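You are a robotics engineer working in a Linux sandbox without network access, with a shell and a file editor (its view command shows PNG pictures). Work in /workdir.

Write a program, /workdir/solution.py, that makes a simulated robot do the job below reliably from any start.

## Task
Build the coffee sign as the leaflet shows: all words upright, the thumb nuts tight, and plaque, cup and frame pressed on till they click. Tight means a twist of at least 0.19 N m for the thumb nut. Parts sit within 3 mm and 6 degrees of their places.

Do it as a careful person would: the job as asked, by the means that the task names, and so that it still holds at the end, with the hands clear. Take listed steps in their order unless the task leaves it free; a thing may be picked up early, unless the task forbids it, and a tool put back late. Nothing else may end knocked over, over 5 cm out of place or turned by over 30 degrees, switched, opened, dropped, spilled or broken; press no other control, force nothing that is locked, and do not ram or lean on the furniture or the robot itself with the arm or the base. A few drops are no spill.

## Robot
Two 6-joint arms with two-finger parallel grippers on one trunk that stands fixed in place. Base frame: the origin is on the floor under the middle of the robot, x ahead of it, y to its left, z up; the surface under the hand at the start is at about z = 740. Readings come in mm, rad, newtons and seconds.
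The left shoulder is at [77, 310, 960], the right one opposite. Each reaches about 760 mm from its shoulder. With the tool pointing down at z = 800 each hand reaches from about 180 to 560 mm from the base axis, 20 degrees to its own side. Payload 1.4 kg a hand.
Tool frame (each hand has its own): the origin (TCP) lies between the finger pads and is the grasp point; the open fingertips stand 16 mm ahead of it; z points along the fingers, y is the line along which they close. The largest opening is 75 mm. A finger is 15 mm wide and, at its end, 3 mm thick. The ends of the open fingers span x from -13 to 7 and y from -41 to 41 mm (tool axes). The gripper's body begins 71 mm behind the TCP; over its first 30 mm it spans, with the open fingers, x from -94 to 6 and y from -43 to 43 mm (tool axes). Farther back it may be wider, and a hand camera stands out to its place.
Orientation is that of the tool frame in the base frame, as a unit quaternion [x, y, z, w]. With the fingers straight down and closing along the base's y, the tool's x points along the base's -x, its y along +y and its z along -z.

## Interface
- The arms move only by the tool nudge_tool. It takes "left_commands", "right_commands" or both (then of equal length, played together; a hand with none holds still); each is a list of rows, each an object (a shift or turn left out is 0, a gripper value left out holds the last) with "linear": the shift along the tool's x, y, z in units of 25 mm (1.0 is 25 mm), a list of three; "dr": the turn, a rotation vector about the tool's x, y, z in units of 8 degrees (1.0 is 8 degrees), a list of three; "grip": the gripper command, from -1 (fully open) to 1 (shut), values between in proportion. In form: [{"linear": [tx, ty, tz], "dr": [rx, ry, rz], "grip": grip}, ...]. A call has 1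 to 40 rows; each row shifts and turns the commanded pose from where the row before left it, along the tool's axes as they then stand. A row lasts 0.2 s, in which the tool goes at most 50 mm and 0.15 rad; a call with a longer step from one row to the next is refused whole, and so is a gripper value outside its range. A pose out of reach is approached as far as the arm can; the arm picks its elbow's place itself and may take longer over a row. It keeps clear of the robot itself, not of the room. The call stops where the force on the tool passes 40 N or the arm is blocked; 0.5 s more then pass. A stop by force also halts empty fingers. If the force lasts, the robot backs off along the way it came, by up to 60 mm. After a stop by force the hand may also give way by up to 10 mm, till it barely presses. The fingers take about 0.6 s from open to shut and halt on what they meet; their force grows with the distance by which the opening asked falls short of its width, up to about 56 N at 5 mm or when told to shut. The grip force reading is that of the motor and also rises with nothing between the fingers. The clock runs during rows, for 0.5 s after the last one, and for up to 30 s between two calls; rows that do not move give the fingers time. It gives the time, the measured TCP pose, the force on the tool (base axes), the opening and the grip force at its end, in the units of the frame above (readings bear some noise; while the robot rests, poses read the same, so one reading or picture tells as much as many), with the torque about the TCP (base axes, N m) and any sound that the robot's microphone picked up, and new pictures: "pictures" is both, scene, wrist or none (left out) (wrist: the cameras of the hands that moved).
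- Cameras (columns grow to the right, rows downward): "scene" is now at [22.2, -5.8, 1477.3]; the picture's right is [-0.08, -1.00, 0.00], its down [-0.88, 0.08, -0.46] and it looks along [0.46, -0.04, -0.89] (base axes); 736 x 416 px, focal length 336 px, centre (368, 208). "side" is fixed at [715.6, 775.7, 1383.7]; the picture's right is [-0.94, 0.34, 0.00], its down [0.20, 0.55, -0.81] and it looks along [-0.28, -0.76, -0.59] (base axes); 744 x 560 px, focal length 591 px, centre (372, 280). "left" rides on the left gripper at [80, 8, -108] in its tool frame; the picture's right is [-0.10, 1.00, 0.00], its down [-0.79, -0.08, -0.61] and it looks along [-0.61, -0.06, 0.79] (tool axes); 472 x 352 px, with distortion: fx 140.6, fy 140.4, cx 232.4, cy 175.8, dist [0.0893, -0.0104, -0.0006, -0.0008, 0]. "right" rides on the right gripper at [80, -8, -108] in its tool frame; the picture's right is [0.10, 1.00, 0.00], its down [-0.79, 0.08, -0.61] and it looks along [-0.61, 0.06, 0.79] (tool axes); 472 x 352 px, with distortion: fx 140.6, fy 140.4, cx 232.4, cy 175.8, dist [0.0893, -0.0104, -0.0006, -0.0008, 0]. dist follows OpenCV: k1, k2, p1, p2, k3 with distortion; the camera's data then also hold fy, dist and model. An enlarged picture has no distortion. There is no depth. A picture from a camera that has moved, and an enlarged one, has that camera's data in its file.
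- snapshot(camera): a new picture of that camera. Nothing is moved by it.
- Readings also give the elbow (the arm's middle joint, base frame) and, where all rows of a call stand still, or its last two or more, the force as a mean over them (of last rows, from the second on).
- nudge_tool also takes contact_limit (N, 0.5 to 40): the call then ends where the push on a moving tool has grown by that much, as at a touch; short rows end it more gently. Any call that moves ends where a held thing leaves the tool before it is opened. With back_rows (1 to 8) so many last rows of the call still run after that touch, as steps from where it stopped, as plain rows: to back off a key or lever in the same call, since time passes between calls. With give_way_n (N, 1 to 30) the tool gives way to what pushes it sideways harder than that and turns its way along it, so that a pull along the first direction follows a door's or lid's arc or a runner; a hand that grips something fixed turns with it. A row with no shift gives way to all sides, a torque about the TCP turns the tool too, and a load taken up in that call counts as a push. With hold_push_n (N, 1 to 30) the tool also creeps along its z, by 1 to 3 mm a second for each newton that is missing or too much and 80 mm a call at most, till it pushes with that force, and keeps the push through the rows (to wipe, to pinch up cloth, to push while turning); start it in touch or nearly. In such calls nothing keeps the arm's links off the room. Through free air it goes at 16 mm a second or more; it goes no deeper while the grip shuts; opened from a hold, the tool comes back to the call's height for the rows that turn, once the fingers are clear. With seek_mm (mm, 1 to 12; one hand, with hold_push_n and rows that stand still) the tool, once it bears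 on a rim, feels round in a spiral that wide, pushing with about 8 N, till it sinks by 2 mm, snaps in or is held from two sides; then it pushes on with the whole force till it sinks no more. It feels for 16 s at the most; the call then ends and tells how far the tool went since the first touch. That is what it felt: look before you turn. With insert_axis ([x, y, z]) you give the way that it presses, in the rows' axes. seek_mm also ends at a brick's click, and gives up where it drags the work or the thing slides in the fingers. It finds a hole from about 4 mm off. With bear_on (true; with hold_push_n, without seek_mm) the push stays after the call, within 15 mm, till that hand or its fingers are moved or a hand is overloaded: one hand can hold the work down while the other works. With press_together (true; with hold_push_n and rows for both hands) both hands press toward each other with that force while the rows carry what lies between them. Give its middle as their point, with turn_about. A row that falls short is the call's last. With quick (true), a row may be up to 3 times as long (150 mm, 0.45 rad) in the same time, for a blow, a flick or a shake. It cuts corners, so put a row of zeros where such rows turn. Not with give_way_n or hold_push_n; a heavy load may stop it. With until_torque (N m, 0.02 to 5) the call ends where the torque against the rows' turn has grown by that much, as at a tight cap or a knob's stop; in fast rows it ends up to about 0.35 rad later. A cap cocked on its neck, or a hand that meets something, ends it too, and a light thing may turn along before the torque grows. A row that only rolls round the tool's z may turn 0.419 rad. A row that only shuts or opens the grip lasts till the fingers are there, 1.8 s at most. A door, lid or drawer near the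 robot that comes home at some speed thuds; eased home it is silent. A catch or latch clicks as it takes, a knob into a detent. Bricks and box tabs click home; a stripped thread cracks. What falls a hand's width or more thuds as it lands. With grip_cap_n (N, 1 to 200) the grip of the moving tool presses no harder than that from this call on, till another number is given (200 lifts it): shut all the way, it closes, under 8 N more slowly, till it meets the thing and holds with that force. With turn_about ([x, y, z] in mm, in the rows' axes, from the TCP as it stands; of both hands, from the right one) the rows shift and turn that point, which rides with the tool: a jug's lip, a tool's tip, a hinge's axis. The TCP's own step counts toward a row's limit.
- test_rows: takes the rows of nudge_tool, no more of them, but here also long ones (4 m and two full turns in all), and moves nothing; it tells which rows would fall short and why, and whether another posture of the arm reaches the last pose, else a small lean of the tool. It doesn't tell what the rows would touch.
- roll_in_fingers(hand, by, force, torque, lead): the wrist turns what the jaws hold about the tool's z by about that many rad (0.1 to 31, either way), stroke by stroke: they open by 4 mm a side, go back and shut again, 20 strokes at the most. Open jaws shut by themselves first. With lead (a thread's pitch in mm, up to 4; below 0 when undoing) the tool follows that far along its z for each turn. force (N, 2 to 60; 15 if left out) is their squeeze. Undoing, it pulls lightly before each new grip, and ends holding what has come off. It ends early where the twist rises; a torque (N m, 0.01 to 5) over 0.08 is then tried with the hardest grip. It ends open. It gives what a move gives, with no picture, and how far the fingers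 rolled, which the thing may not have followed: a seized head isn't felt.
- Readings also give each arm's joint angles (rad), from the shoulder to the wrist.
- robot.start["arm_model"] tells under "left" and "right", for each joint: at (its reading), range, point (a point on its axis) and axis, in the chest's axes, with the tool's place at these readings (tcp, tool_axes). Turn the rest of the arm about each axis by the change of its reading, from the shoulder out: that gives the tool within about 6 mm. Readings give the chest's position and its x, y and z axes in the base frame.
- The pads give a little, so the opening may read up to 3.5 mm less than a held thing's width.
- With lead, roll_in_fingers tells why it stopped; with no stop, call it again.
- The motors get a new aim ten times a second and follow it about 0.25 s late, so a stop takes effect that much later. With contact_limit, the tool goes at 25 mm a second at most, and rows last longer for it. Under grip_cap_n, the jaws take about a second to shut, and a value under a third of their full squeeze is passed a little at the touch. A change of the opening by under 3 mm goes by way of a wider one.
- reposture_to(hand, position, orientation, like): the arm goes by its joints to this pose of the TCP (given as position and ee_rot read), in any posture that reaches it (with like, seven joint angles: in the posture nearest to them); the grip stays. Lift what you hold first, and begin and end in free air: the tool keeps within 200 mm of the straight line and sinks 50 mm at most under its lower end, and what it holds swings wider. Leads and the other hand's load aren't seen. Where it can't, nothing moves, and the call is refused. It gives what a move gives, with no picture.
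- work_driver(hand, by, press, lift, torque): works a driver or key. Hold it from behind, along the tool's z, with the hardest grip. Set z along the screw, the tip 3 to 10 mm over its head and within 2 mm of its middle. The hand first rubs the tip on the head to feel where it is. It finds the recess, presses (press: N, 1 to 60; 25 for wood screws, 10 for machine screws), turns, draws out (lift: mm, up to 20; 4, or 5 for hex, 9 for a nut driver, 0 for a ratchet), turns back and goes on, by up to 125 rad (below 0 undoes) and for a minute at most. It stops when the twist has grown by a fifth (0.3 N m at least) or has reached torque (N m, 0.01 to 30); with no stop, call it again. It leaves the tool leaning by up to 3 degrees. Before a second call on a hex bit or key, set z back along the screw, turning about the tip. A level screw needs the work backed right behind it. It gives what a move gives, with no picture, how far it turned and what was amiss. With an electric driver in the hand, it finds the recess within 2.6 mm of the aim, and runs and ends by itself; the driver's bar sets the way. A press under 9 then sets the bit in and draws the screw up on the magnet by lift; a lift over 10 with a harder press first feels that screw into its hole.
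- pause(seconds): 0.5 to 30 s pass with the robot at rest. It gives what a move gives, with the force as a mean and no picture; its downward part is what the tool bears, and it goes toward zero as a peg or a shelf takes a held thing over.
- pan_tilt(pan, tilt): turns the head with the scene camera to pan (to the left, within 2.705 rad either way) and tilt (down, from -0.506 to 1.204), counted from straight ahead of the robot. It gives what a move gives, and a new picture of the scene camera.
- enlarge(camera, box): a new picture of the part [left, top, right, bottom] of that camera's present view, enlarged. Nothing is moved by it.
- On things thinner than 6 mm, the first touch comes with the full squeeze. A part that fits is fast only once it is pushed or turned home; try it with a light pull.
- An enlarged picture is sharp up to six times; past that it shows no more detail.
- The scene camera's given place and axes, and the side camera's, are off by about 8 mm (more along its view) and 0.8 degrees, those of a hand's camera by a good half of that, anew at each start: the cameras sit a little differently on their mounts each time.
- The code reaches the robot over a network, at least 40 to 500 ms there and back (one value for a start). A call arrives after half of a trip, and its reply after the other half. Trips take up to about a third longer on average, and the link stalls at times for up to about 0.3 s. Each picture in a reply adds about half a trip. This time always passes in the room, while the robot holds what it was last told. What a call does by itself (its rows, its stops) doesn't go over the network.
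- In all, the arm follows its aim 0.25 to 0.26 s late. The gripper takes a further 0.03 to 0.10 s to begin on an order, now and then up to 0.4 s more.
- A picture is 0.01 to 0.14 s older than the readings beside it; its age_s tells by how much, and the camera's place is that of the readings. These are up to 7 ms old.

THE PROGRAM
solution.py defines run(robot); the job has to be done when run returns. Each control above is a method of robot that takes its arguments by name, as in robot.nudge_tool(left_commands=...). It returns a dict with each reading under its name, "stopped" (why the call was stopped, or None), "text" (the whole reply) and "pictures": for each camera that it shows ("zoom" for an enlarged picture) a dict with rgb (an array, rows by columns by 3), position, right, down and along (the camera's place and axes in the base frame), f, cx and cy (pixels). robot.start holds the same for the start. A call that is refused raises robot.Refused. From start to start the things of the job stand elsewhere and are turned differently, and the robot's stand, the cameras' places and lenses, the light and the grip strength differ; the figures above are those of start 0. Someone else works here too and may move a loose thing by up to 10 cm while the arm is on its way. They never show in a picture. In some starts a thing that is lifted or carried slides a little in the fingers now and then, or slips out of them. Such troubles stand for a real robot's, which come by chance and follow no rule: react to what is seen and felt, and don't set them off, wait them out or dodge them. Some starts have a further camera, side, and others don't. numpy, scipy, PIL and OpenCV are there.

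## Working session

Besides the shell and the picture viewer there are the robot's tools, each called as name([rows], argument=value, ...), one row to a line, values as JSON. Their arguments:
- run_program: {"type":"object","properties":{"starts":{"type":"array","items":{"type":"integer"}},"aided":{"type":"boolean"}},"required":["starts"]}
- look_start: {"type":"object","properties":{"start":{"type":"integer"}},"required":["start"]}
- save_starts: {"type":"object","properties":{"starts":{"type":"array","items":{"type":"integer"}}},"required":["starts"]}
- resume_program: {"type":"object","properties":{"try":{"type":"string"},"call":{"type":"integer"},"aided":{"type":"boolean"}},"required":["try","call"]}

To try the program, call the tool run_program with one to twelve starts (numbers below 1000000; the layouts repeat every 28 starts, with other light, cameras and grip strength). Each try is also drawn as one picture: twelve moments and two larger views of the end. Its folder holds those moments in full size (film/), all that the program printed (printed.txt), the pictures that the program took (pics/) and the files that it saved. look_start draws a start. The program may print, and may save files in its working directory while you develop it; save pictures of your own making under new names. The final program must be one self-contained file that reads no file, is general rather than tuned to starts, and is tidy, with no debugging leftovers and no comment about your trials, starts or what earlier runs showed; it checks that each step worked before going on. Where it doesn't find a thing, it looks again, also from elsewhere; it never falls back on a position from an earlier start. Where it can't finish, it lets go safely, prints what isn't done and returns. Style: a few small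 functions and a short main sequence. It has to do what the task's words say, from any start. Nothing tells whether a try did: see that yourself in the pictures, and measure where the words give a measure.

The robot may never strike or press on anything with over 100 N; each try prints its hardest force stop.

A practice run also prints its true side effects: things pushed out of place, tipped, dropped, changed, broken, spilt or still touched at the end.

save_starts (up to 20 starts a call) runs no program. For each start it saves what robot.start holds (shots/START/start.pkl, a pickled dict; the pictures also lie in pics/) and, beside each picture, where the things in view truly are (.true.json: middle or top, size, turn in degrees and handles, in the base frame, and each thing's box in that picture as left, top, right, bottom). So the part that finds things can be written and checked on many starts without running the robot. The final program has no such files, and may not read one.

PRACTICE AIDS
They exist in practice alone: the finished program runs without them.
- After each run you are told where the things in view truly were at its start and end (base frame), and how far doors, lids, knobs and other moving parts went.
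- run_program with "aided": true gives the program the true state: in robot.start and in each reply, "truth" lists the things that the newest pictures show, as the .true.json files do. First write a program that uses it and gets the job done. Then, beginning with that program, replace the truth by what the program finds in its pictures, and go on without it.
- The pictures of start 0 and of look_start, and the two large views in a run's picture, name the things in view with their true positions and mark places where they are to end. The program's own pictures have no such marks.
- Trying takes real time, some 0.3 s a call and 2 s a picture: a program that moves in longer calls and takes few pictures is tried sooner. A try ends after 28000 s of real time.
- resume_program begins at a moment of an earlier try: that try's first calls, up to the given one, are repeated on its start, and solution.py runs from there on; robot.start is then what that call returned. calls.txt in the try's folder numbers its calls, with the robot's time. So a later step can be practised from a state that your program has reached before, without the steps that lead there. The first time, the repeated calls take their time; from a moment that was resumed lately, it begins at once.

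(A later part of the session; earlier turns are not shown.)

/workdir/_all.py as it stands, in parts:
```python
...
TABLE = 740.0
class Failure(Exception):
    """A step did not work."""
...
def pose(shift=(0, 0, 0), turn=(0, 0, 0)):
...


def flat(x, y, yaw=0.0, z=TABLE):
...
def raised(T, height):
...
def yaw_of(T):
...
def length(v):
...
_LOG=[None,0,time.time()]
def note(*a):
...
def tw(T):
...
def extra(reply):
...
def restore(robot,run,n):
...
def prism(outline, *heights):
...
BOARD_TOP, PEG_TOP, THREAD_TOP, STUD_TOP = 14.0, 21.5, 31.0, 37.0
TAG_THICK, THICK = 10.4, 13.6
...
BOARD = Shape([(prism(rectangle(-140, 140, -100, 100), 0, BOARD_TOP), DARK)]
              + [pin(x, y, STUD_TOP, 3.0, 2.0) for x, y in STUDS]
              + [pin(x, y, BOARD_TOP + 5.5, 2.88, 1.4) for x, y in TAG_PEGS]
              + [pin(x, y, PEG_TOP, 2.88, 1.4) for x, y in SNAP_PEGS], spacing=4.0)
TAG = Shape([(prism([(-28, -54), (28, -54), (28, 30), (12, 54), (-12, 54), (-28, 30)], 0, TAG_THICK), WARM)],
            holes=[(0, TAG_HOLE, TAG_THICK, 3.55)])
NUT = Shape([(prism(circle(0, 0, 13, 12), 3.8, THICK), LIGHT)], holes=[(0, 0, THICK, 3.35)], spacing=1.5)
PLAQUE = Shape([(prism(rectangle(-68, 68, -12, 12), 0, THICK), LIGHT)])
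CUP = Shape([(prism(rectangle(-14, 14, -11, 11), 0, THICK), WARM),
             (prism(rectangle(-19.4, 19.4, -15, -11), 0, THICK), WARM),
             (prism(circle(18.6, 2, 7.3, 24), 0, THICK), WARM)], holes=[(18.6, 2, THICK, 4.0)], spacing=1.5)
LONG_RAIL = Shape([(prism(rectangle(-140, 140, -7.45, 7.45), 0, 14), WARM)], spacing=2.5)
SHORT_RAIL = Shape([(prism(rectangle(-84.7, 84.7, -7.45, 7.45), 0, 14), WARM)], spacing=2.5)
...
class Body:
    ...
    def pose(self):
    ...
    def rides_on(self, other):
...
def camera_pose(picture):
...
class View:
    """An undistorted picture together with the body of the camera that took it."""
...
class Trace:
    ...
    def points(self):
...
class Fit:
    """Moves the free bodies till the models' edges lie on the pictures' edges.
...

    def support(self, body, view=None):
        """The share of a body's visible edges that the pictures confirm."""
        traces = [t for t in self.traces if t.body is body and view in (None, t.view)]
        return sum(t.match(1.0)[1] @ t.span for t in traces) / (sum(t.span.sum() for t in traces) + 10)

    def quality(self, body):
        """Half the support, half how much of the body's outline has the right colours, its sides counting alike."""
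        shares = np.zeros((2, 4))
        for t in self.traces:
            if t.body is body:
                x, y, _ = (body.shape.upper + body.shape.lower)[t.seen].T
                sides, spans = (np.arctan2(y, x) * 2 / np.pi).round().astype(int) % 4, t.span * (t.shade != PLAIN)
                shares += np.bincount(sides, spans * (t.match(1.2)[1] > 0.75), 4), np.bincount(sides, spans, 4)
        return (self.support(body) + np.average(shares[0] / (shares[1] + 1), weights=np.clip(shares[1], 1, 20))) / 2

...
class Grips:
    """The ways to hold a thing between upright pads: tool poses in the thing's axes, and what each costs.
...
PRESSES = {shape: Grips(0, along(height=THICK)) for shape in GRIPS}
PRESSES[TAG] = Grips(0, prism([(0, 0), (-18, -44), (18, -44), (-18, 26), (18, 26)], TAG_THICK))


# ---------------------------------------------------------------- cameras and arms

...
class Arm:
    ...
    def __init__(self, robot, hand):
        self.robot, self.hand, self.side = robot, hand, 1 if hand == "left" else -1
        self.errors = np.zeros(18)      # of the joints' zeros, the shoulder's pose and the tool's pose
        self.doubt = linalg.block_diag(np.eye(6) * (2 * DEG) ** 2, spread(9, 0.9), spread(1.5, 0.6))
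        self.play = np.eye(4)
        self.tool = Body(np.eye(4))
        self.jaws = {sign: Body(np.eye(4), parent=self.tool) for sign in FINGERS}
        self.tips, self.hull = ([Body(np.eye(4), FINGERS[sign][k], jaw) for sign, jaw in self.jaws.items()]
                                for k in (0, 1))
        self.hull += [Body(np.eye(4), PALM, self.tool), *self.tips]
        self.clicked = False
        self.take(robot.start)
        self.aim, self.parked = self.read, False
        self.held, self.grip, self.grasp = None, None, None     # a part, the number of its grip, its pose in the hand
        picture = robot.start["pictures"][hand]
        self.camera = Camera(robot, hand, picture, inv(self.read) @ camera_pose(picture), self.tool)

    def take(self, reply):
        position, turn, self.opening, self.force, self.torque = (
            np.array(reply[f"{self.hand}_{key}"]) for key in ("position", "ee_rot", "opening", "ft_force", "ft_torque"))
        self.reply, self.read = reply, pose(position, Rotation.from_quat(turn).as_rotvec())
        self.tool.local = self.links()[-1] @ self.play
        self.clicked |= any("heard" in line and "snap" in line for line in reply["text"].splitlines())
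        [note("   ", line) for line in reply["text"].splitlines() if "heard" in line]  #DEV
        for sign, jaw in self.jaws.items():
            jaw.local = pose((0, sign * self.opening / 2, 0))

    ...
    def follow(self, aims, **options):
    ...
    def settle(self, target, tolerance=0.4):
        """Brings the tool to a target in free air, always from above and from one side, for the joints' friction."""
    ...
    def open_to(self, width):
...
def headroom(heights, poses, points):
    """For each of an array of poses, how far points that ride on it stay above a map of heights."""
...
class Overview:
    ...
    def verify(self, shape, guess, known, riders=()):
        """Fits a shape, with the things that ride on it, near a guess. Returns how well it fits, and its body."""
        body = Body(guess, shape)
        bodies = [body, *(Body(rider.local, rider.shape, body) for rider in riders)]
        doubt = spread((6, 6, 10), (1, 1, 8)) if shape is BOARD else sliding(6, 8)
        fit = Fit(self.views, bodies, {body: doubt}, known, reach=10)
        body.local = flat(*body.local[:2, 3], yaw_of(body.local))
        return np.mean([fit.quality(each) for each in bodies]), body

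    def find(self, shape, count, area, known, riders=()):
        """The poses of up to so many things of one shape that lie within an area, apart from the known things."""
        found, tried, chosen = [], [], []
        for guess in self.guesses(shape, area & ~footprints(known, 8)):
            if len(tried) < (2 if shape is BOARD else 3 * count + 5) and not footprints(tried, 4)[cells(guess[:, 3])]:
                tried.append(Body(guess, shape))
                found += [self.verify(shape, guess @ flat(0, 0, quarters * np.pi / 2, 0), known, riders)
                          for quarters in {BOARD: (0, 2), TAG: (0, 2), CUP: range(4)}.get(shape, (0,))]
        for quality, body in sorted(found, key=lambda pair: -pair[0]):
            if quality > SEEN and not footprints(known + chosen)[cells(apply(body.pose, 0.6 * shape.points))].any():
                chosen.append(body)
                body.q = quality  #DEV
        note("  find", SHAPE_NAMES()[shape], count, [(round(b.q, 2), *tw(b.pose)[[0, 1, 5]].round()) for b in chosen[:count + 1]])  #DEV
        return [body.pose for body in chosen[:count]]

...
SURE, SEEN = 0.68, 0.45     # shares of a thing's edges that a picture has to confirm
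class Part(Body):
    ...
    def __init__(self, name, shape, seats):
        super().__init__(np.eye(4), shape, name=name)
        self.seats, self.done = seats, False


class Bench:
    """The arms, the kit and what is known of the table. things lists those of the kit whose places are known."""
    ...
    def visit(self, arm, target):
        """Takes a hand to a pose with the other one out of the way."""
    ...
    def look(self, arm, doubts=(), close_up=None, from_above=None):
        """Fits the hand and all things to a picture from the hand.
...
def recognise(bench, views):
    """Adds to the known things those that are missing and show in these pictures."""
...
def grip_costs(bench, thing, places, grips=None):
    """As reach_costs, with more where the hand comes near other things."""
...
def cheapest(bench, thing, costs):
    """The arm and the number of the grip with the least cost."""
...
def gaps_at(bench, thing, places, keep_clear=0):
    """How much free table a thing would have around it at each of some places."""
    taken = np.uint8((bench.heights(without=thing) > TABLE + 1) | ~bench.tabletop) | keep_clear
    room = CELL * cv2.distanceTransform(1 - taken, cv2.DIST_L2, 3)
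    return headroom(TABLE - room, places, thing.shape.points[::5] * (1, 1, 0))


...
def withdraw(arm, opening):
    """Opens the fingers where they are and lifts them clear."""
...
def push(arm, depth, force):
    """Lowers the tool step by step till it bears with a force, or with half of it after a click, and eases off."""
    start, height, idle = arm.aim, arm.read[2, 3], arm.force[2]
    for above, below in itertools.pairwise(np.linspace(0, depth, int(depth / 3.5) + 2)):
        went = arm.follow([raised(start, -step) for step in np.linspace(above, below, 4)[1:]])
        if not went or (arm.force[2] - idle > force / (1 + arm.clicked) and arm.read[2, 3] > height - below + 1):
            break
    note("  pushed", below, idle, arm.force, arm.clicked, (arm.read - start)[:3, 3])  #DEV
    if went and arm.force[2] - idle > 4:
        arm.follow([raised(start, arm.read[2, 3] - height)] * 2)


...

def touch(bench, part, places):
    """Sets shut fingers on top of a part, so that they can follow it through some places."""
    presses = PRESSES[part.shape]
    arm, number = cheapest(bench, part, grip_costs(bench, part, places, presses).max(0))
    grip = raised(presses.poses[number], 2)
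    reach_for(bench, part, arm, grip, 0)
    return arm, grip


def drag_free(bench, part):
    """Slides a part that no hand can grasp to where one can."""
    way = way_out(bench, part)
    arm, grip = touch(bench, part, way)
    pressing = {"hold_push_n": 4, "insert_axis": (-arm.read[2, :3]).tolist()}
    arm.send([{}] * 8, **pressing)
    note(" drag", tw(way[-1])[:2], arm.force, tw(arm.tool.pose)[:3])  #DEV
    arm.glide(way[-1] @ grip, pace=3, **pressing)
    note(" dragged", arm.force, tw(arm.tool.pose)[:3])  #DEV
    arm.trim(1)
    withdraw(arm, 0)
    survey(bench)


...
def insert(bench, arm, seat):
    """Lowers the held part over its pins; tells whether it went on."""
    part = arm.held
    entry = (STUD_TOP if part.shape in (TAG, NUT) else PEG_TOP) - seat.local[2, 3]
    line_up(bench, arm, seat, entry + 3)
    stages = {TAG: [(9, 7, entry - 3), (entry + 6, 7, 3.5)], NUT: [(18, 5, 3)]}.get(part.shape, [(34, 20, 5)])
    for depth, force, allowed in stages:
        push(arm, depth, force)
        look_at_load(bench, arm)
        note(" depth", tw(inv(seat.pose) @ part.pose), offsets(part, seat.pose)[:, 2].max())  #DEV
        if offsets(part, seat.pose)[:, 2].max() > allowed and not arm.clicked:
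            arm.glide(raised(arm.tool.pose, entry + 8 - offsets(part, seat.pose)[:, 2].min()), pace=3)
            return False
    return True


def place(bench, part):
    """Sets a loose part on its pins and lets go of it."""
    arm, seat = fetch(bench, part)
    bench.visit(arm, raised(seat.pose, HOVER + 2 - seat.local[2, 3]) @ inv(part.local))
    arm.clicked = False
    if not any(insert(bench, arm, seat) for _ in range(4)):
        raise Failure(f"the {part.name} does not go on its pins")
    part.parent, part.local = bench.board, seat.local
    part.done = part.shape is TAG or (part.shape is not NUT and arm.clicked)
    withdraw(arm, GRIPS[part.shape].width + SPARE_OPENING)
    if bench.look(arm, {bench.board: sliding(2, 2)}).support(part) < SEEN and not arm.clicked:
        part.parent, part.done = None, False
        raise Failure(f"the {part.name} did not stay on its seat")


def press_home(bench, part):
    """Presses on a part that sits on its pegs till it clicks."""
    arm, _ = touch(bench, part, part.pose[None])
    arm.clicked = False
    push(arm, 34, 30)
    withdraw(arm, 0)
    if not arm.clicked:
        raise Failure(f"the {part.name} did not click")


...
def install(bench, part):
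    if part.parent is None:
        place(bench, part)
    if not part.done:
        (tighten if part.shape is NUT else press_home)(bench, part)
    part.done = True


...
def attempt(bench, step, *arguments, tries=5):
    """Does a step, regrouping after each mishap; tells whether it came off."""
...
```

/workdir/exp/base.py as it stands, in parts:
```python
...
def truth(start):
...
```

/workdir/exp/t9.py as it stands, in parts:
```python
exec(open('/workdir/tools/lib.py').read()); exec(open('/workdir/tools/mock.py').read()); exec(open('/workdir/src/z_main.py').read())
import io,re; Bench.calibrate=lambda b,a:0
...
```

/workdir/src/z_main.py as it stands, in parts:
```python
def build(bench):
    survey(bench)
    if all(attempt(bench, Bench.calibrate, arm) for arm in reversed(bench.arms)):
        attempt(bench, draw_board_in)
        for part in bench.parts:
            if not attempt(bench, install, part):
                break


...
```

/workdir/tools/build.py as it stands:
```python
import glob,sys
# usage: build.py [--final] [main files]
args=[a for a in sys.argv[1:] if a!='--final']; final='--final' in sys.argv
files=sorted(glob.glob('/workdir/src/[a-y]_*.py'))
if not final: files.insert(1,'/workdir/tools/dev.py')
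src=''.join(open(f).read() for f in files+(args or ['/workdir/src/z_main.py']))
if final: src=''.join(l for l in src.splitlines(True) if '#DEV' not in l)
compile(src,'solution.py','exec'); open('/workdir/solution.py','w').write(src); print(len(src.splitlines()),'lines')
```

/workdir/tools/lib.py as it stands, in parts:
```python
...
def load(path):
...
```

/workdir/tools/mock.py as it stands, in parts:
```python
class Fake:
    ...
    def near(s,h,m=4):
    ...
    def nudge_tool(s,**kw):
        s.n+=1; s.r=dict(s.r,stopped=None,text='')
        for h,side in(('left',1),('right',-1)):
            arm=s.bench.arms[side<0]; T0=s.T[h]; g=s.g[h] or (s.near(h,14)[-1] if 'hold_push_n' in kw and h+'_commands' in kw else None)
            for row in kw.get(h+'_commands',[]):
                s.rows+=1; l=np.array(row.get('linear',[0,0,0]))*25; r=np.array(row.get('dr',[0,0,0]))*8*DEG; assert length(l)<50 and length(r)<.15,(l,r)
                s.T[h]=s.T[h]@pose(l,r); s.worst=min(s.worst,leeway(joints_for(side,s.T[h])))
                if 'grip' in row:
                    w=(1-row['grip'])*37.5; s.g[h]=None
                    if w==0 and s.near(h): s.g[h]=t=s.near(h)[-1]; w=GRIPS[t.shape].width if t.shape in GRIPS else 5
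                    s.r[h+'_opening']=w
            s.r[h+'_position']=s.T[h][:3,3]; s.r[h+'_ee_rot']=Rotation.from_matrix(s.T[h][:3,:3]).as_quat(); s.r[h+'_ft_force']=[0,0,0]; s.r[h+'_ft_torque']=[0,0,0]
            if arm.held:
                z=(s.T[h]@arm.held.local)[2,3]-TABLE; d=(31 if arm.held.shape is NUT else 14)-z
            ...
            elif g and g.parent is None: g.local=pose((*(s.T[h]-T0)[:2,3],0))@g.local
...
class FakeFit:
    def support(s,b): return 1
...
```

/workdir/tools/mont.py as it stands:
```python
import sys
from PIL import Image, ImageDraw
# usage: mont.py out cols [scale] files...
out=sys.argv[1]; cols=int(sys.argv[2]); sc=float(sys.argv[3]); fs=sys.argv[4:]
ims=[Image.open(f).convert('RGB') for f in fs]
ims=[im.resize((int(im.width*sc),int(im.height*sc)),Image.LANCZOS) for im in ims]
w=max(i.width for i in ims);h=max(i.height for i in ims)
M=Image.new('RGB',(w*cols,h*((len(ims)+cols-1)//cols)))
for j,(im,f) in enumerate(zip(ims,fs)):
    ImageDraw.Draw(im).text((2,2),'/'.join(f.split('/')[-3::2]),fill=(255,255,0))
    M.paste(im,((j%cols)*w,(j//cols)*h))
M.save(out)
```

```bash
cd /workdir/runs/024_start48/pics && python3 /workdir/tools/mont.py /tmp/m.png 2 1 1018_zoom.png 1032_zoom.png 1019_zoom.png 1033_zoom.png
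```

```text
(no output)
```

View /tmp/m.png

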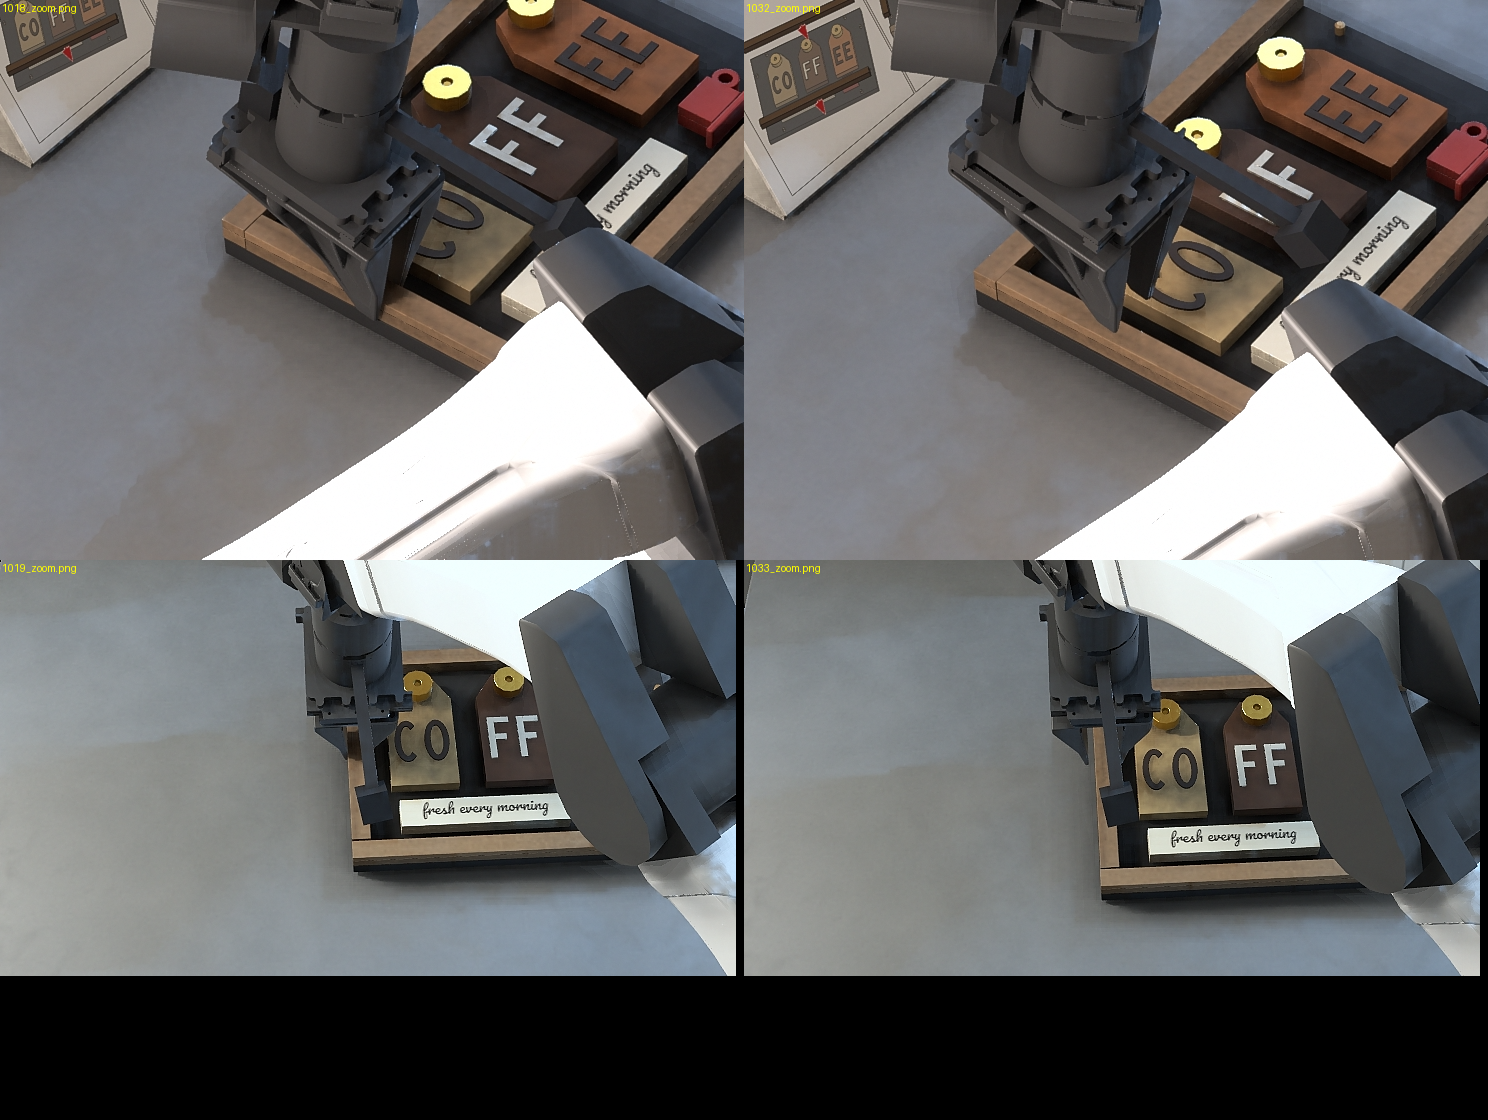

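```bash
cd /workdir && tail -2 runs/024_start48/calls.txt && cat > exp/m12.py <<'EOF'
def run(robot):
    bench=restore(robot,'022_start48',951); arm=bench.arms[1]; arm.take(robot.pause(seconds=.5)); arm.aim=arm.read
    P={p.name:p for p in bench.parts}
    for name,xs in (('left rail',(-55,55)),('lower rail',(-100,100)),('upper rail',(-100,100)),('plaque',(-45,45)),('cup',(0,))):
        part=P[name]
        for x in xs:
            presses=Grips(0,[(x,0,THICK)]); c=grip_costs(bench,part,part.pose,presses); c[0]+=500
            arm,n=cheapest(bench,part,c); grip=raised(presses.poses[n],2)
            bench.visit(arm,raised(part.pose@grip,30)); arm.open_to(0); bench.look(arm); arm.settle(raised(part.pose@grip,2),1.0)
            start=arm.aim; out=[]
            for a,b in itertools.pairwise(np.linspace(0,34,11)):
                arm.follow([raised(start,-s) for s in np.linspace(a,b,4)[1:]]); out.append((round(b),round(arm.read[2,3],1),round(arm.force[2]),extra(arm.reply)))
                if arm.force[2]>26: break
            note(name,x,tw(part.pose@grip)[:2],out)
            arm.follow([start,raised(start,20)]); note(extra(arm.reply))
EOF
python3 tools/build.py exp/m12.py
```

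```text
967 1922.7 s enlarge
968 1922.9 s snapshot
1492 lines
```

resume_program(try="024_start48", call=968)

```text
start 48: the program ran to its end; ended at 2108 s after 119 calls; force stops 0; side effects: none; picture: runs/025_start48/film.png
truly, at the start (base frame, mm): sign board middle [514.0, -141.0, 758.0], turned -83.0 degrees; letter tag middle [494.0, 79.0, 745.0], turned -77.0 degrees; letter tag middle [595.0, 220.0, 745.0], turned 59.0 degrees; letter tag middle [316.0, 159.0, 745.0], turned -173.0 degrees; long frame rail middle [483.0, -345.0, 747.0], turned -176.0 degrees; short frame rail middle [433.0, -443.0, 747.0], turned -95.0 degrees; long frame rail middle [457.0, -541.0, 747.0], turned -1.0 degrees; short frame rail middle [470.0, -508.0, 747.0], turned -91.0 degrees; word plaque middle [312.0, -214.0, 747.0], turned 114.0 degrees; cup ornament middle [475.0, -394.0, 747.0], turned 8.0 degrees; thumb nut middle [392.0, 97.0, 747.0], turned -58.0 degrees; thumb nut middle [357.0, 39.0, 747.0], turned 139.0 degrees; thumb nut middle [427.0, 166.0, 747.0], turned -93.0 degrees; partition wall middle [381.0, -643.0, 783.0], turned -90.0 degrees; end wall middle [436.0, -643.0, 787.0], turned -90.0 degrees; notched wall middle [491.0, -700.0, 787.0], turned -90.0 degrees
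truly, at the end (base frame, mm): sign board middle [476.0, -136.0, 758.0], turned -88.0 degrees; letter tag middle [492.0, -57.0, 759.0], turned -88.0 degrees; letter tag middle [495.0, -135.0, 759.0], turned -88.0 degrees; letter tag middle [497.0, -213.0, 759.0], turned -88.0 degrees; long frame rail middle [568.0, -132.0, 761.0], turned 92.0 degrees; short frame rail middle [433.0, -443.0, 747.0], turned -95.0 degrees; long frame rail middle [383.0, -139.0, 761.0], turned 92.0 degrees; short frame rail middle [471.0, -3.0, 761.0], turned -88.0 degrees; word plaque middle [413.0, -106.0, 761.0], turned -88.0 degrees; cup ornament middle [416.0, -219.0, 761.0], turned -89.0 degrees; thumb nut middle [535.0, -212.0, 772.0], turned -110.0 degrees; thumb nut middle [533.0, -134.0, 772.0], turned 6.0 degrees; thumb nut middle [530.0, -56.0, 772.0], turned -57.0 degrees; leaflet middle [791.0, -188.0, 873.0], turned -90.0 degrees; end wall middle [436.0, -643.0, 787.0], turned -90.0 degrees; partition wall middle [381.0, -643.0, 783.0], turned -90.0 degrees
```

```bash
cd /workdir; tools/lg 025_start48 look | sed "s/, '')/)/g" | cut -c1-320
```

```text
 heard: snap
left rail -55 [531.29 12.94] [(3, 789.8, 0), (7, 787.9, 5, 'heard: snap'), (10, 787.1, 6), (14, 785.9, 11), (17, 785.1, 14), (20, 784.5, 18), (24, 783.7, 22), (27, 782.8, 26), (31, 781.9, 28)]

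left rail 55 [424.91 8.07] [(3, 787.1, 2), (7, 786.1, 8), (10, 785.6, 9), (14, 785.1, 15), (17, 784.2, 17), (20, 783.4, 23), (24, 782.6, 27)]

lower rail -100 [397.7 -224.77] [(3, 784.0, 1), (7, 782.9, 8), (10, 781.8, 16), (14, 780.9, 24), (17, 779.2, 29)]

lower rail 100 [388.2 -24.64] [(3, 785.6, 3), (7, 784.8, 11), (10, 784.1, 13), (14, 783.4, 17), (17, 782.6, 23), (20, 781.7, 27)]

upper rail -100 [569.31 -18.44] [(3, 787.8, 2), (7, 786.6, 6), (10, 785.7, 12), (14, 784.8, 16), (17, 783.9, 20), (20, 783.2, 23), (24, 782.2, 27)]

upper rail 100 [581.34 -214.62] [(3, 785.3, 2), (7, 784.4, 5), (10, 783.5, 13), (14, 782.8, 15), (17, 781.9, 19), (20, 781.1, 23), (24, 780.3, 27)]

plaque -45 [421.57 -47.9 ] [(3, 785.8, 3), (7, 785.0, 8), (10, 784.6, 12), (14, 783.8, 16), (17, 783.3, 21), (20, 782.4, 26), (24, 780.5, 29)]

plaque 45 [425.54 -138.01] [(3, 785.3, 2), (7, 784.0, 8), (10, 783.4, 14), (14, 782.7, 19), (17, 782.2, 26)]

cup 0 [430.75 -202.94] [(3, 785.2, 2), (7, 783.9, 6), (10, 783.2, 13), (14, 782.7, 16), (17, 781.8, 25), (20, 780.2, 29)]
```

```bash
cd /workdir && tools/lg 022_start48 find head "in hand" mount | sed -n '1,150p' | cut -c1-150
```

```text
 tags [[0.0, -0.83, 1.15], [0.0, 0.86, 1.26], [0.0, -0.6, 1.5]]
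 ink [4.9223127, 5.4799285]
 look right #5 [-12.44 7.36 1.13 1.79 -0.11 -5.36] upper rail:0.59
 look right #6 [-1.96 2.07 -0.96 0.3 -0.95 -0.15] 
 look right #7 [2.5 3.28 0.61 -0.51 0.2 -0.22] CO tag:0.59
 look left #11 [-4.72 13.36 -1.24 0.66 -0.02 -1.04] 
 look left #12 [1.24 2.59 -0.5 0.14 0.26 -0.18] 
 look left #13 [-1.18 0.04 -0.48 0.19 -0.16 0.09] 
reach plaque right [323.78 -201.53 114.48] [-1. 0.] 0.0
 look right #14 [1.6 1.31 -0.25 -0.31 0.01 -0.19] plaque:0.96
 gripped 23.2 [0.3 -0.5 -0.2]
put plaque [384. -384. 180.]
 look right #15 [0.53 -1.12 0.35 -0.09 0.06 0.2 ] plaque:0.95
 pushed 9.0 1.4 [0.4 0.8 3.7] False [0.24 -0.35 -8.12]
 look right #16 [-0.58 1.29 0.4 -0.22 0.05 -0.22] plaque:0.96
reach board right [525.12 -124.78 -82.65] [13.97 -61.74] 0.0
 look right #17 [-0. -0.51 0.27 0.06 -0.14 0.07] board:0.82
 gripped 5.3 [-0.2 -0.3 3.8]
 tags [[0.0, -0.84, 1.15], [0.0, 0.86, 1.26], [0.0, -0.62, 1.5]]
 ink [4.94831, 5.492731]
fetch CO tag 0.16 0.48 5.39
reach CO tag right [502.43 94.28 -75.79] [-0. -4.46] -29.0
 look right #19 [2.72 1.29 0.63 0.07 0.39 -0.12] CO tag:0.94
 gripped 54.8 [-3. -2.1 0.9]
 look right #20 [0.34 0.25 -0.35 0.2 0.18 -0.01] board:0.87 CO tag:0.93
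 look right #21 [0.57 1.14 -0.2 -0.12 0.06 -0.12] board:0.85 CO tag:0.95
 miss [-0.9 -0.57 -0.39 -0.1 -0.11 0.19]
 look right #22 [-0.11 -0.29 -0.15 -0.02 -0.06 0.06] board:0.85 CO tag:0.95
 miss [-0.08 0.15 -0.03 -0.01 0.09 -0.05]
 pushed 9.0 1.2 [-3. -1.5 0.3] False [-0.84 -0.31 -9.87]
 look right #23 [-0.02 0.17 0.18 0.02 0.1 -0.06] board:0.85 CO tag:0.95
 depth [0.52 -0.55 16.03 -0.12 0.1 -0.08] 16.19
 pushed 22.56 0.3 [-3.3 -1.5 10.8] False [-0.14 -0.41 -17.57]
 look right #24 [0.03 0.49 -0.37 -0.05 0.05 0.03] board:0.85 CO tag:0.94
 depth [0.39 0.53 0.76 -0.01 0.15 -0.15] 0.84
 look right #25 [0.18 -0.76 1.27 0.24 -0.17 0.16] board:0.85
fetch FF tag 0.74 0.23 1000.23
 stopover 2.22
reach FF tag left [601.27 238.67 59.36] [-0. 2.82] -20.0
 look left #26 [1.1 -0.36 1.51 0.14 0.22 -0.13] FF tag:0.89
 gripped 54.7 [-0.6 -0.1 1.7]
put FF tag [336. -160. 0.]
 look left #27 [2.37 -0.98 0.7 0.08 0.17 -0.01] FF tag:0.85
 pushed 9.0 0.0 [-0.8 2.7 1.9] False [1.04 -1.19 -7.37]
 look left #28 [1.27 1.59 0.39 -0.1 0.08 -0.15] FF tag:0.90
fetch FF tag 0.0 0.18 0.18
reach FF tag right [338.58 -159.94 0.31] [0. 1.] 0.0
 look right #29 [-0.31 -0.33 -0.64 0.23 0.01 0.01] FF tag:0.89
 gripped 55.0 [2. 1.7 0.7]
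 look right #30 [0.09 0.06 -0.35 0.03 -0.23 0.04] board:0.85 FF tag:0.86
 look right #31 [-0.47 0.18 -0.22 -0.07 -0.1 0.02] board:0.87 FF tag:0.85
 miss [-0.64 1.03 0.3 0.22 0.71 -0.07]
 look right #32 [0.12 0.39 -0.07 -0.12 -0.02 -0.13] board:0.85 FF tag:0.86
 miss [-0.46 -0.07 1.1 -0.08 -0.01 0.16]
 pushed 9.0 0.8 [-4. -1.5 0.4] False [-0.07 0.07 -8.44]
 look right #33 [-0.02 -0.12 0.06 0.04 -0.06 0.12] board:0.88 FF tag:0.88
 depth [-0.13 -0.18 17.68 -0.05 -0.08 0.02] 17.77
 pushed 25.78 0.4 [-1. 1.1 11.6] False [-0.27 0.07 -18.44]
 look right #34 [-0.49 -0.55 -0.47 0.06 0. 0.09] board:0.88 FF tag:0.93
 depth [-0.07 0.33 0.47 0.16 -0.11 -0.03] 0.65
 look right #35 [-0.1 0.03 1.24 -0.08 0.06 -0.01] board:0.88
fetch EE tag 0.0 0.0 1000.0
 stopover 1.37
reach EE tag left [322.61 172.1 -172.05] [0. 1.] 0.0
 look left #36 [-0.53 -0.33 -0.07 -0.05 0.05 0.04] EE tag:0.90
 gripped 54.9 [-2.1 1.4 2.6]
put EE tag [336. 128. -22.5]
 look left #37 [-0.79 0.85 -0.14 -0.02 -0.15 0.04] EE tag:0.88
 pushed 9.0 0.6 [-1.6 1.4 7.7] False [-1.02 -0.18 -7.33]
 look left #38 [0.25 0.03 0.24 0. 0.21 0.05] EE tag:0.91
fetch EE tag 0.0 0.0 0.64
reach EE tag right [336.56 129.52 -22.69] [-0. -0.93] -10.0
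 look right #39 [-0.36 -0.44 -0.71 0.05 -0.01 -0. ] EE tag:0.87
 gripped 55.2 [-0.2 0.5 0.6]
 look right #40 [-0.19 -1.46 0.55 0. -0.08 0.2 ] board:0.87 EE tag:0.94
 look right #41 [-0.15 1.72 -0.32 0.03 0.03 -0.15] board:0.85 EE tag:0.93
 miss [-1.97 -0.39 -0.19 -0.02 -0.03 0.36]
 look right #42 [-0.1 -0.3 0.36 -0.11 0.03 -0.05] board:0.84 EE tag:0.94
 miss [-0.01 0.21 0.4 0.03 0.13 0.22]
 pushed 9.0 1.4 [-4.3 -0.5 0.5] False [-0.58 0.26 -10.08]
 look right #43 [0.14 -0.17 -0.19 0.07 0.04 0.09] board:0.87 EE tag:0.94
 depth [0.09 -0.74 15.61 0.01 -0.29 -0. ] 15.76
 pushed 22.56 0.5 [-1.1 -1.4 11.9] False [-1.18 0.56 -17.98]
 look right #44 [-0.73 -0.35 -0.3 -0.01 -0.18 0.03] board:0.85 EE tag:0.96
 depth [-0.03 0.05 -0.06 0.24 -0.25 -0.04] 0.22
 look right #45 [0.68 0.46 1.55 0.07 0.2 -0.01] board:0.83
fetch CO nut 0.0 1.49 5.76
reach CO nut left [434.18 180.81 59.77] [4.31 1.15] -29.0
 look left #46 [0.28 0.3 -0.04 -0.19 0.14 0.13] CO nut:0.89
 gripped 24.5 [0.3 0.1 1.2]
 look left #47 [-0.53 0.22 0.36 0.13 -0.02 0.02] board:0.76 lower rail:0.56 left rail:0.57 CO nut:0.91
 look left #48 [-0.87 0.55 0.3 -0.02 0.08 -0.03] board:0.74 left rail:0.54 CO nut:0.86
 miss [-1.09 -1.45 0.62 0.18 -0.03 -0.07]
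 look left #49 [0.39 0.38 0.7 0.07 0.1 -0.1 ] board:0.75 left rail:0.54 CO nut:0.88
 miss [0.88 -0.44 -0.84 0.17 -0.22 0.17]
 look left #50 [-0.59 -0.89 -1.23 -0.34 -0.29 0.18] board:0.74 left rail:0.50 CO nut:0.87
 miss [-1.99 0.43 1.53 -0.58 0.86 -0.4 ]
 look left #51 [0.29 0.4 1.24 0.28 0.29 -0.21] board:0.76 lower rail:0.59 left rail:0.54 CO nut:0.86
 miss [1.84 -0.69 -2.4 0.47 -0.73 0.13]
 look left #52 [-0.31 -0.29 -0.11 -0. 0.04 0.08] board:0.74 left rail:0.52 CO nut:0.87
 miss [-0.46 0.4 0.92 0.2 0.07 -0.2 ]
 pushed 15.0 1.3 [0.3 1.7 7.9] False [-1.08 0.15 -10.81]
 look left #53 [-0.72 0.68 -0.39 0.06 -0.01 -0.13] board:0.77 left rail:0.53 CO nut:0.88
 depth [0.13 0.15 -0.37 0.53 0.71 -0.43] -0.17
 look left #54 [1.25 -0.2 1.25 -0.07 -0.08 0.18] board:0.81 left rail:0.43 cup:0.59
tighten CO nut right 120.0 -20.0
 look right #55 [0.06 -0.65 -0.57 0.09 0.19 0.03] board:0.84 CO nut:0.89
 nut 31.77 [483.72 -124.37 -83.6 ]
 gripped 23.9 [-6.3 -2.6 1.3]
 turned [0.05 0.16 0.06] [3.3 3.2 6. ] []
 look right #56 [-0.12 0.73 0.27 0.04 -0.07 -0.02] board:0.84 CO nut:0.87
 nut 31.37 [483.11 -125.01 -83.9 ]
 gripped 24.7 [2.2 1.7 1. ]
 turned [0.19 0.06 0.05] [-4.3 -1.4 2.7] []
 look right #57 [-0.37 0.22 0.05 0.02 0.05 0.05] board:0.88 CO nut:0.88
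 nut 31.07 [483.03 -124.84 -83.86]
 gripped 24.7 [6.5 2.3 2.9]
 turned [0.01 -0.09 0.05] [-6.2 -3.4 2. ] []
 look right #58 [0.06 0.14 -0.01 0.03 -0.05 -0.03] board:0.87 CO nut:0.88
 nut 30.69 [482.82 -124.83 -83.93]
 gripped 24.0 [4.5 2.1 4.2]
 turned [0.03 0.02 0.05] [-6.3 -4. 3.7] []
 look right #59 [-0.15 -0.01 0.15 0.02 0.07 0.04] board:0.83 CO nut:0.88
 nut 30.35 [483.14 -124.72 -83.91]
 gripped 24.8 [-5.1 -2.1 -0.2]
 turned [0.05 0.05 0.04] [-5.4 -2.7 1.3] []
 look right #60 [0.27 0.05 -0.1 0.03 0.02 -0.05] board:0.85 CO nut:0.90
 nut 30.05 [483. -124.78 -83.99]
 gripped 24.5 [-0.4 0.7 2.4]
 turned [0.01 -0.04 0.08] [-6.8 -3.1 1.9] []
 look right #61 [-0.3 -0.02 -0.1 0.01 -0.05 0.04] board:0.86 CO nut:0.91
 nut 29.72 [483.02 -124.88 -83.98]
 gripped 23.9 [-6.3 -1.5 -1.1]
 turned [0.19 0. 0.04] [2.4 1.5 4.2] []
 look right #62 [0.35 -0.23 0.22 -0.1 0.02 0.01] board:0.85 CO nut:0.90
 nut 29.4 [482.95 -124.69 -84.01]
 gripped 24.4 [-4.8 -2. 0.9]
 turned [0.27 -0.18 0.01] [-7.4 -3.3 -0.4] []
 look right #63 [0.26 0.06 0.27 -0.04 -0.02 -0. ] board:0.88 CO nut:0.90
 nut 29.07 [483.17 -124.88 -83.97]
 gripped 24.6 [-9.1 -2.9 0.9]
 turned [-0.15 0.27 0.09] [-5.3 -4.1 0.6] []
 look right #64 [-0.15 0.09 -0.21 0.01 0.04 0. ] board:0.89 CO nut:0.90
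 nut 28.76 [483.04 -124.88 -83.96]
 gripped 23.6 [-0.6 -0.5 2. ]
 turned [-0.18 0.46 0.05] [6.4 4.7 3.5] []
 look right #65 [-0.13 -0.1 -0.36 0.03 0.02 -0.01] board:0.84 CO nut:0.90
 nut 28.39 [483.17 -124.97 -84.06]
 gripped 24.4 [2.4 0.8 2.8]
 turned [-0.27 0.4 0.01] [7.7 4.2 2.4] []
```

```bash
cd /workdir && cat > tools/ed.py <<'EOF'
def sub(f,a,b):
    p='/workdir/src/'+f+'.py' if '/' not in f else f; s=open(p).read(); assert s.count(a)==1,(f,s.count(a),a); open(p,'w').write(s.replace(a,b))
EOF
git init -q 2>/dev/null; git add src tools exp/*.py 2>/dev/null; git -c user.name=a -c user.email=a@b commit -qm "state after run 022" ; python3 - <<'EOF'
exec(open('/workdir/tools/ed.py').read())
sub('d_fit','''        """The share of a body's visible edges that the pictures confirm."""
        traces = [t for t in self.traces if t.body is body and view in (None, t.view)]
''','''        """The share of the visible edges of a body, and of what rides on it, that the pictures confirm."""
        traces = [t for t in self.traces if t.body.rides_on(body)]
''')
sub('d_fit','def support(self, body, view=None):','def support(self, body):')
sub('d_fit','''            if t.body is body:
                x, y''','''            if t.body.rides_on(body):
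                x, y''')
sub('i_find','''        fit = Fit(self.views, bodies, {body: doubt}, known, reach=10)
        body.local = flat(*body.local[:2, 3], yaw_of(body.local))
        return np.mean([fit.quality(each) for each in bodies]), body
''','''        quality = Fit(self.views, bodies, {body: doubt}, known, reach=10).quality(body)
        place, ray = body.local[:3, 3], (body.local - self.views[0].camera.pose)[:3, 3]
        body.local = flat(*(place + ray * (TABLE - place[2]) / ray[2])[:2], yaw_of(body.local))
        return quality, body
''')
sub('i_find','(2 if shape is BOARD else','(3 if shape is BOARD else')
sub('m_plan','''    return headroom(TABLE - room, places, thing.shape.points[::5] * (1, 1, 0))''',
'''    return headroom(TABLE - room, places, np.vstack([thing.shape.points[::every] * (share, share, 0)
                                                     for share, every in ((1, 5), (0.6, 9), (0.2, 19))]))''')
sub('g_arm','''        self.clicked = False
''','''        self.heard = ""
''')
sub('g_arm','''        self.clicked |= any("heard" in line and "snap" in line for line in reply["text"].splitlines())
''','''        self.heard += "".join(line for line in reply["text"].splitlines() if "heard" in line)
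''')
sub('f_kin','''PRESSES[TAG] = Grips(0, prism([(0, 0), (-18, -44), (18, -44), (-18, 26), (18, 26)], TAG_THICK))
''','''PRESSES[TAG] = Grips(0, prism([(0, 0), (-18, -44), (18, -44), (-18, 26), (18, 26)], TAG_THICK))
OVER_PEGS = {shape: [Grips(0, [(x, 0, THICK)]) for x in pegs] for shape, pegs
             in ((CUP, [0]), (PLAQUE, [-45, 45]), (LONG_RAIL, [-100, 100]), (SHORT_RAIL, [-55, 55]))}
''')
sub('p_act','''    """Lowers the tool step by step till it bears with a force, or with half of it after a click, and eases off."""''','''    """Lowers the tool step by step, by a depth at most, till it bears with a force, and eases off."""''')
sub('p_act','> force / (1 + arm.clicked) and','> force and')
sub('p_act','idle, arm.force, arm.clicked, ','idle, arm.force, ')
sub('p_act','''def touch(bench, part, places):
    """Sets shut fingers on top of a part, so that they can follow it through some places."""
    presses = PRESSES[part.shape]
''','''def touch(bench, part, presses, places):
    """Sets shut fingers on top of a part, so that they can follow it through some places."""
''')
sub('p_act','touch(bench, part, way)','touch(bench, part, PRESSES[part.shape], way)')
sub('r_build','''    entry = (STUD_TOP if part.shape in (TAG, NUT) else PEG_TOP) - seat.local[2, 3]
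''','''    entry = {TAG: STUD_TOP, NUT: STUD_TOP, SHORT_RAIL: BOARD_TOP + THICK}.get(part.shape, PEG_TOP) - seat.local[2, 3]
''')
sub('r_build','[(34, 20, 5)])','[(entry + 24, 14, 5)])')
sub('r_build','''> allowed and not arm.clicked:''','''> allowed and "snap" not in arm.heard:''')
sub('r_build','''    arm.clicked = False
    if not any(''','''    arm.heard = ""
    if not any(''')
sub('r_build','''    part.parent, part.local = bench.board, seat.local
    part.done = part.shape is TAG or (part.shape is not NUT and arm.clicked)
''','''    part.parent, part.local, part.clicked = bench.board, seat.local, "snap" in arm.heard
''')
sub('r_build','''< SEEN and not arm.clicked:
        part.parent, part.done = None, False
''','''< SEEN and not part.clicked:
        part.parent = None
''')
sub('r_build','''    """Presses on a part that sits on its pegs till it clicks."""
    arm, _ = touch(bench, part, part.pose[None])
    arm.clicked = False
    push(arm, 34, 30)
    withdraw(arm, 0)
    if not arm.clicked:
        raise Failure(f"the {part.name} did not click")
''','''    """Presses on a part over each of its pegs, which click one by one, and again if one of them pops out."""
    for _ in range(3):
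        heard = ""
        for presses in OVER_PEGS[part.shape]:
            arm, _ = touch(bench, part, presses, part.pose[None])
            arm.heard = ""
            push(arm, 36, 24)
            withdraw(arm, 0)
            heard += arm.heard
            part.clicked |= "snap" in heard
        if part.clicked and "pop" not in heard:
            return
    raise Failure(f"the {part.name} does not click home")
''')
sub('r_build','''    if not part.done:
        (tighten''','''    if part.shape is not TAG:
        (tighten''')
sub('k_bench','self.seats, self.done = seats, False','self.seats, self.clicked, self.done = seats, False, False')
sub('z_main','''        attempt(bench, draw_board_in)
''','''        for _ in range(3):
            attempt(bench, draw_board_in)
''')
EOF
cat > exp/d6.py <<'EOF'
# offline first survey from saved tiles
__name__='x'; exec(open('/workdir/exp/d1.py').read()); exec(open('/workdir/tools/mock.py').read())
import resource,io
shot=lambda *a:''
for run in sys.argv[1:]:
    s=int(run.split('start')[1]); b=Bench(Fake(s)); t0=time.time()
    ps=[load(f) for f in sorted(glob.glob(f'/workdir/runs/{run}/pics/*zoom.png'))[:6]]
    b.head.parent.local=camera_pose(ps[0]); views=[View(p,b.head) for p in ps]; _LOG[0]=io.StringIO()
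    recognise(b,views); tr=truth(s)
    print(run,len(b.things),'min q',min((round(t.q,2) for t in b.things if hasattr(t,'q')),default=0),'max err',round(max(min(length((t.pose-x.pose)[:2,3]) for t in tr if t.shape is x.shape) for x in b.things)),round(time.time()-t0),'s',resource.getrusage(0).ru_maxrss//1024,'MB')
EOF
OMP_NUM_THREADS=1 python3 exp/d6.py 022_start10 022_start29 022_start32 022_start48 & OMP_NUM_THREADS=1 python3 exp/t9.py 0 11 15 17 | cut -c1-260; wait
```

```text
Mishap: the plaque has turned in the fingers.
Mishap: the plaque has turned in the fingers.
022_start10 13 min q 0 max err 17 9 s 269 MB
022_start29 13 min q 0 max err 9 10 s 269 MB
022_start32 13 min q 0 max err 7 12 s 269 MB
022_start48 13 min q 0 max err 22 11 s 269 MBbash: git: command not found
Traceback (most recent call last):
  File "/workdir/exp/t9.py", line 6, in <module>
    _LOG[0]=io.StringIO(); t0=time.time(); b=mock_bench(s); build(b); L=_LOG[0].getvalue(); open(f'/tmp/mock{s}.txt','w').write(L)
                                                            ~~~~~^^^
  File "<string>", line 7, in build
  File "/workdir/_all.py", line 1476, in attempt
    step(bench, *arguments)
    ~~~~^^^^^^^^^^^^^^^^^^^
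  File "/workdir/_all.py", line 1444, in install
    (tighten if part.shape is NUT else press_home)(bench, part)
    ~~~~~~~~~~~~~~~~~~~~~~~~~~~~~~~~~~~~~~~~~~~~~~^^^^^^^^^^^^^
  File "/workdir/_all.py", line 1376, in press_home
    arm, _ = touch(bench, part, presses, part.pose[None])
             ~~~~~^^^^^^^^^^^^^^^^^^^^^^^^^^^^^^^^^^^^^^^
  File "/workdir/_all.py", line 1255, in touch
    reach_for(bench, part, arm, grip, 0)
    ~~~~~~~~~^^^^^^^^^^^^^^^^^^^^^^^^^^^
  File "/workdir/_all.py", line 1168, in reach_for
    arm.settle(raised(thing.pose @ grip, 17), 1.0)
    ~~~~~~~~~~^^^^^^^^^^^^^^^^^^^^^^^^^^^^^^^^^^^^
  File "/workdir/_all.py", line 720, in settle
    self.follow([raised(self.aim, max(aim[2, 3] + 8 - self.aim[2, 3], 0)), *aside,
    ~~~~~~~~~~~^^^^^^^^^^^^^^^^^^^^^^^^^^^^^^^^^^^^^^^^^^^^^^^^^^^^^^^^^^^^^^^^^^^
  File "/workdir/_all.py", line 691, in follow
    return self.send([{"linear": (s[:3] / 25).tolist(), "dr": (s[3:] / (8 * DEG)).tolist()} for s in steps],
           ~~~~~~~~~^^^^^^^^^^^^^^^^^^^^^^^^^^^^^^^^^^^^^^^^^^^^^^^^^^^^^^^^^^^^^^^^^^^^^^^^^^^^^^^^^^^^^^^^
  File "/workdir/_all.py", line 679, in send
    self.take(self.robot.nudge_tool(**{self.hand + "_commands": rows[first:first + 40]}, **options))
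              ~~~~~~~~~~~~~~~~~~~~~^^^^^^^^^^^^^^^^^^^^^^^^^^^^^^^^^^^^^^^^^^^^^^^^^^^^^^^^^^^^^^^^
  File "<string>", line 13, in nudge_tool
AssertionError: (array([-83.61, -17.81,  22.6 ]), array([-0.02,  0.01, -0.03]))
```

```bash
cd /workdir && mkdir -p bak && cp -r src bak/src_1700 && cat > /tmp/t.py <<'EOF'
import sys; sys.argv=['x','0']
try: exec(open('/workdir/exp/t9.py').read())
except AssertionError: print('\n'.join(l for l in _LOG[0].getvalue().splitlines() if l.startswith(('fetch','reach','put','MIS',' stop',' miss',' gripped 2'+'3')))[-1800:])
EOF
OMP_NUM_THREADS=1 python3 /tmp/t.py
```

```text
Mishap: the plaque has turned in the fingers.
Mishap: the plaque has turned in the fingers.
reach plaque left [314.  98.  99.] [-1.  0.] 0.0
put plaque [ 352.   224.  -112.5]
reach board right [504. -41. -84.] [ 13.71 -61.29] 0.0
fetch CO tag 0.0 0.48 0.64
reach CO tag left [ 477.  365. -151.] [-0.   -0.93] -10.0
 miss [ 0.  0. -0. -0.  0.  0.]
fetch FF tag 0.0 0.48 2.56
reach FF tag left [508. 260. -89.] [-0.   -2.82] -20.0
 miss [ 0. -0. -0. -0.  0.  0.]
fetch EE tag 0.0 0.0 1000.0
 stopover 10.06
reach EE tag left [472. 178. 100.] [ 0. -1.] 0.0
put EE tag [432. 176.   0.]
fetch EE tag 0.0 0.0 9.63
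 stopover 5.26
reach EE tag right [432. 176.   0.] [-0.   -5.82] -37.0
 miss [ 0. -0. -0.  0.  0.  0.]
fetch CO nut 0.0 0.12 0.12
reach CO nut left [394. 359. 174.] [-0.71  0.71] 0.0
 miss [-0. -0. -0. -0.  0.  0.]
fetch FF nut 3.58 1.24 12.87
 stopover 8.39
reach FF nut left [714. 333.  -5.] [-6.69 -1.79] -44.0
 miss [ 0. -0. -0.  0.  0. -0.]
fetch EE nut 0.0 0.0 2.04
reach EE nut right [ 373.  140. -177.] [ 3.15 -0.85] 12.0
 miss [-0.  0. -0.  0. -0.  0.]
fetch cup 0.0 3.0 3.0
reach cup right [ 302.02 -154.83  -76.  ] [-1. -2.] 0.0
 miss [-0. -0.  0. -0. -0. -0.]
reach cup right [ 393.48 -124.84  -84.  ] [0.97 0.26] 0.0
fetch plaque 0.0 0.0 0.0
reach plaque left [ 352.   224.  -112.5] [1. 0.] 0.0
MISHAP the plaque has turned in the fingers
put plaque [384.  48. -45.]
fetch plaque 0.0 3.69 3.92
reach plaque right [384.  48. -45.] [3.27 0.  ] 12.0
MISHAP the plaque has turned in the fingers
put plaque [ 368.  -112.   -22.5]
fetch plaque 0.0 1.92 2.56
reach plaque left [ 368.  -112.   -22.5] [-2.82  0.  ] -20.0
 miss [-0. -0. -0.  0.  0. -0.]
reach plaque left [372.46 155.81 -84.  ] [-44.03   0.26] 0.0
reach plaque left [372.46 155.81 -84.  ] [45.97  0.26] 0.0
```

```bash
cd /workdir && python3 - <<'EOF'
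exec(open('/workdir/tools/ed.py').read())
sub('/workdir/tools/mock.py',"if w==0 and s.near(h):","if w==0 and s.r[h+'_opening']>1 and s.near(h):")
EOF
OMP_NUM_THREADS=1 python3 exp/t9.py 0 11 1 27| cut -c1-260 & OMP_NUM_THREADS=1 python3 exp/t9.py 15 17 10 19| cut -c1-260; wait; python3 tools/build.py
```

```text
0 done 12 calls 646 looks 118 worst 0.04 puts ['plaque ', 'EE tag'] drag 0 lean -44.0 [('l', '180', '-10.0'), ('r', '210', '-10.0'), ('r', '180', '-10.0')] 15
11 done 12 calls 708 looks 132 worst 0.03 puts ['EE tag', 'cup ', 'upper rail'] drag 0 lean -29.0 [('l', '210', '-10.0'), ('l', '120', '-37.0'), ('r', '120', '-29.0')] 16
1 done 12 calls 624 looks 115 worst 0.06 puts ['CO tag', 'FF tag'] drag 0 lean -44.0 [('r', '210', '12.0'), ('r', '180', '0.0'), ('r', '210', '0.0')] 14
27 done 12 calls 716 looks 134 worst 0.09 puts ['EE nut', 'left rail', 'CO tag', 'FF tag', 'EE tag', 'cup ', 'plaque ', 'right rail'] drag 0 lean -29.0 [('r', '180', '0.0'), ('l', '210', '0.0'), ('l', '210', '12.0')] 24
15 done 12 calls 645 looks 118 worst 0.09 puts ['plaque ', 'EE tag'] drag 0 lean -37.0 [('r', '180', '-10.0'), ('r', '180', '-10.0'), ('r', '210', '0.0')] 15
17 done 12 calls 691 looks 128 worst 0.04 puts ['EE nut', 'cup ', 'EE tag', 'left rail'] drag 0 lean -44.0 [('r', '120', '-29.0'), ('r', '210', '-10.0'), ('r', '210', '0.0')] 18
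10 done 12 calls 715 looks 132 worst 0.09 puts ['CO nut', 'right rail', 'FF tag', 'upper rail', 'left rail'] drag 1 lean -44.0 [('l', '180', '-10.0'), ('l', '180', '-10.0'), ('r', '150', '-29.0')] 22
19 done 12 calls 681 looks 126 worst 0.09 puts ['cup ', 'plaque ', 'CO tag', 'EE tag', 'left rail'] drag 1 lean -37.0 [('l', '180', '-10.0'), ('l', '210', '-10.0'), ('r', '210', '-10.0')] 24
1505 lines
```

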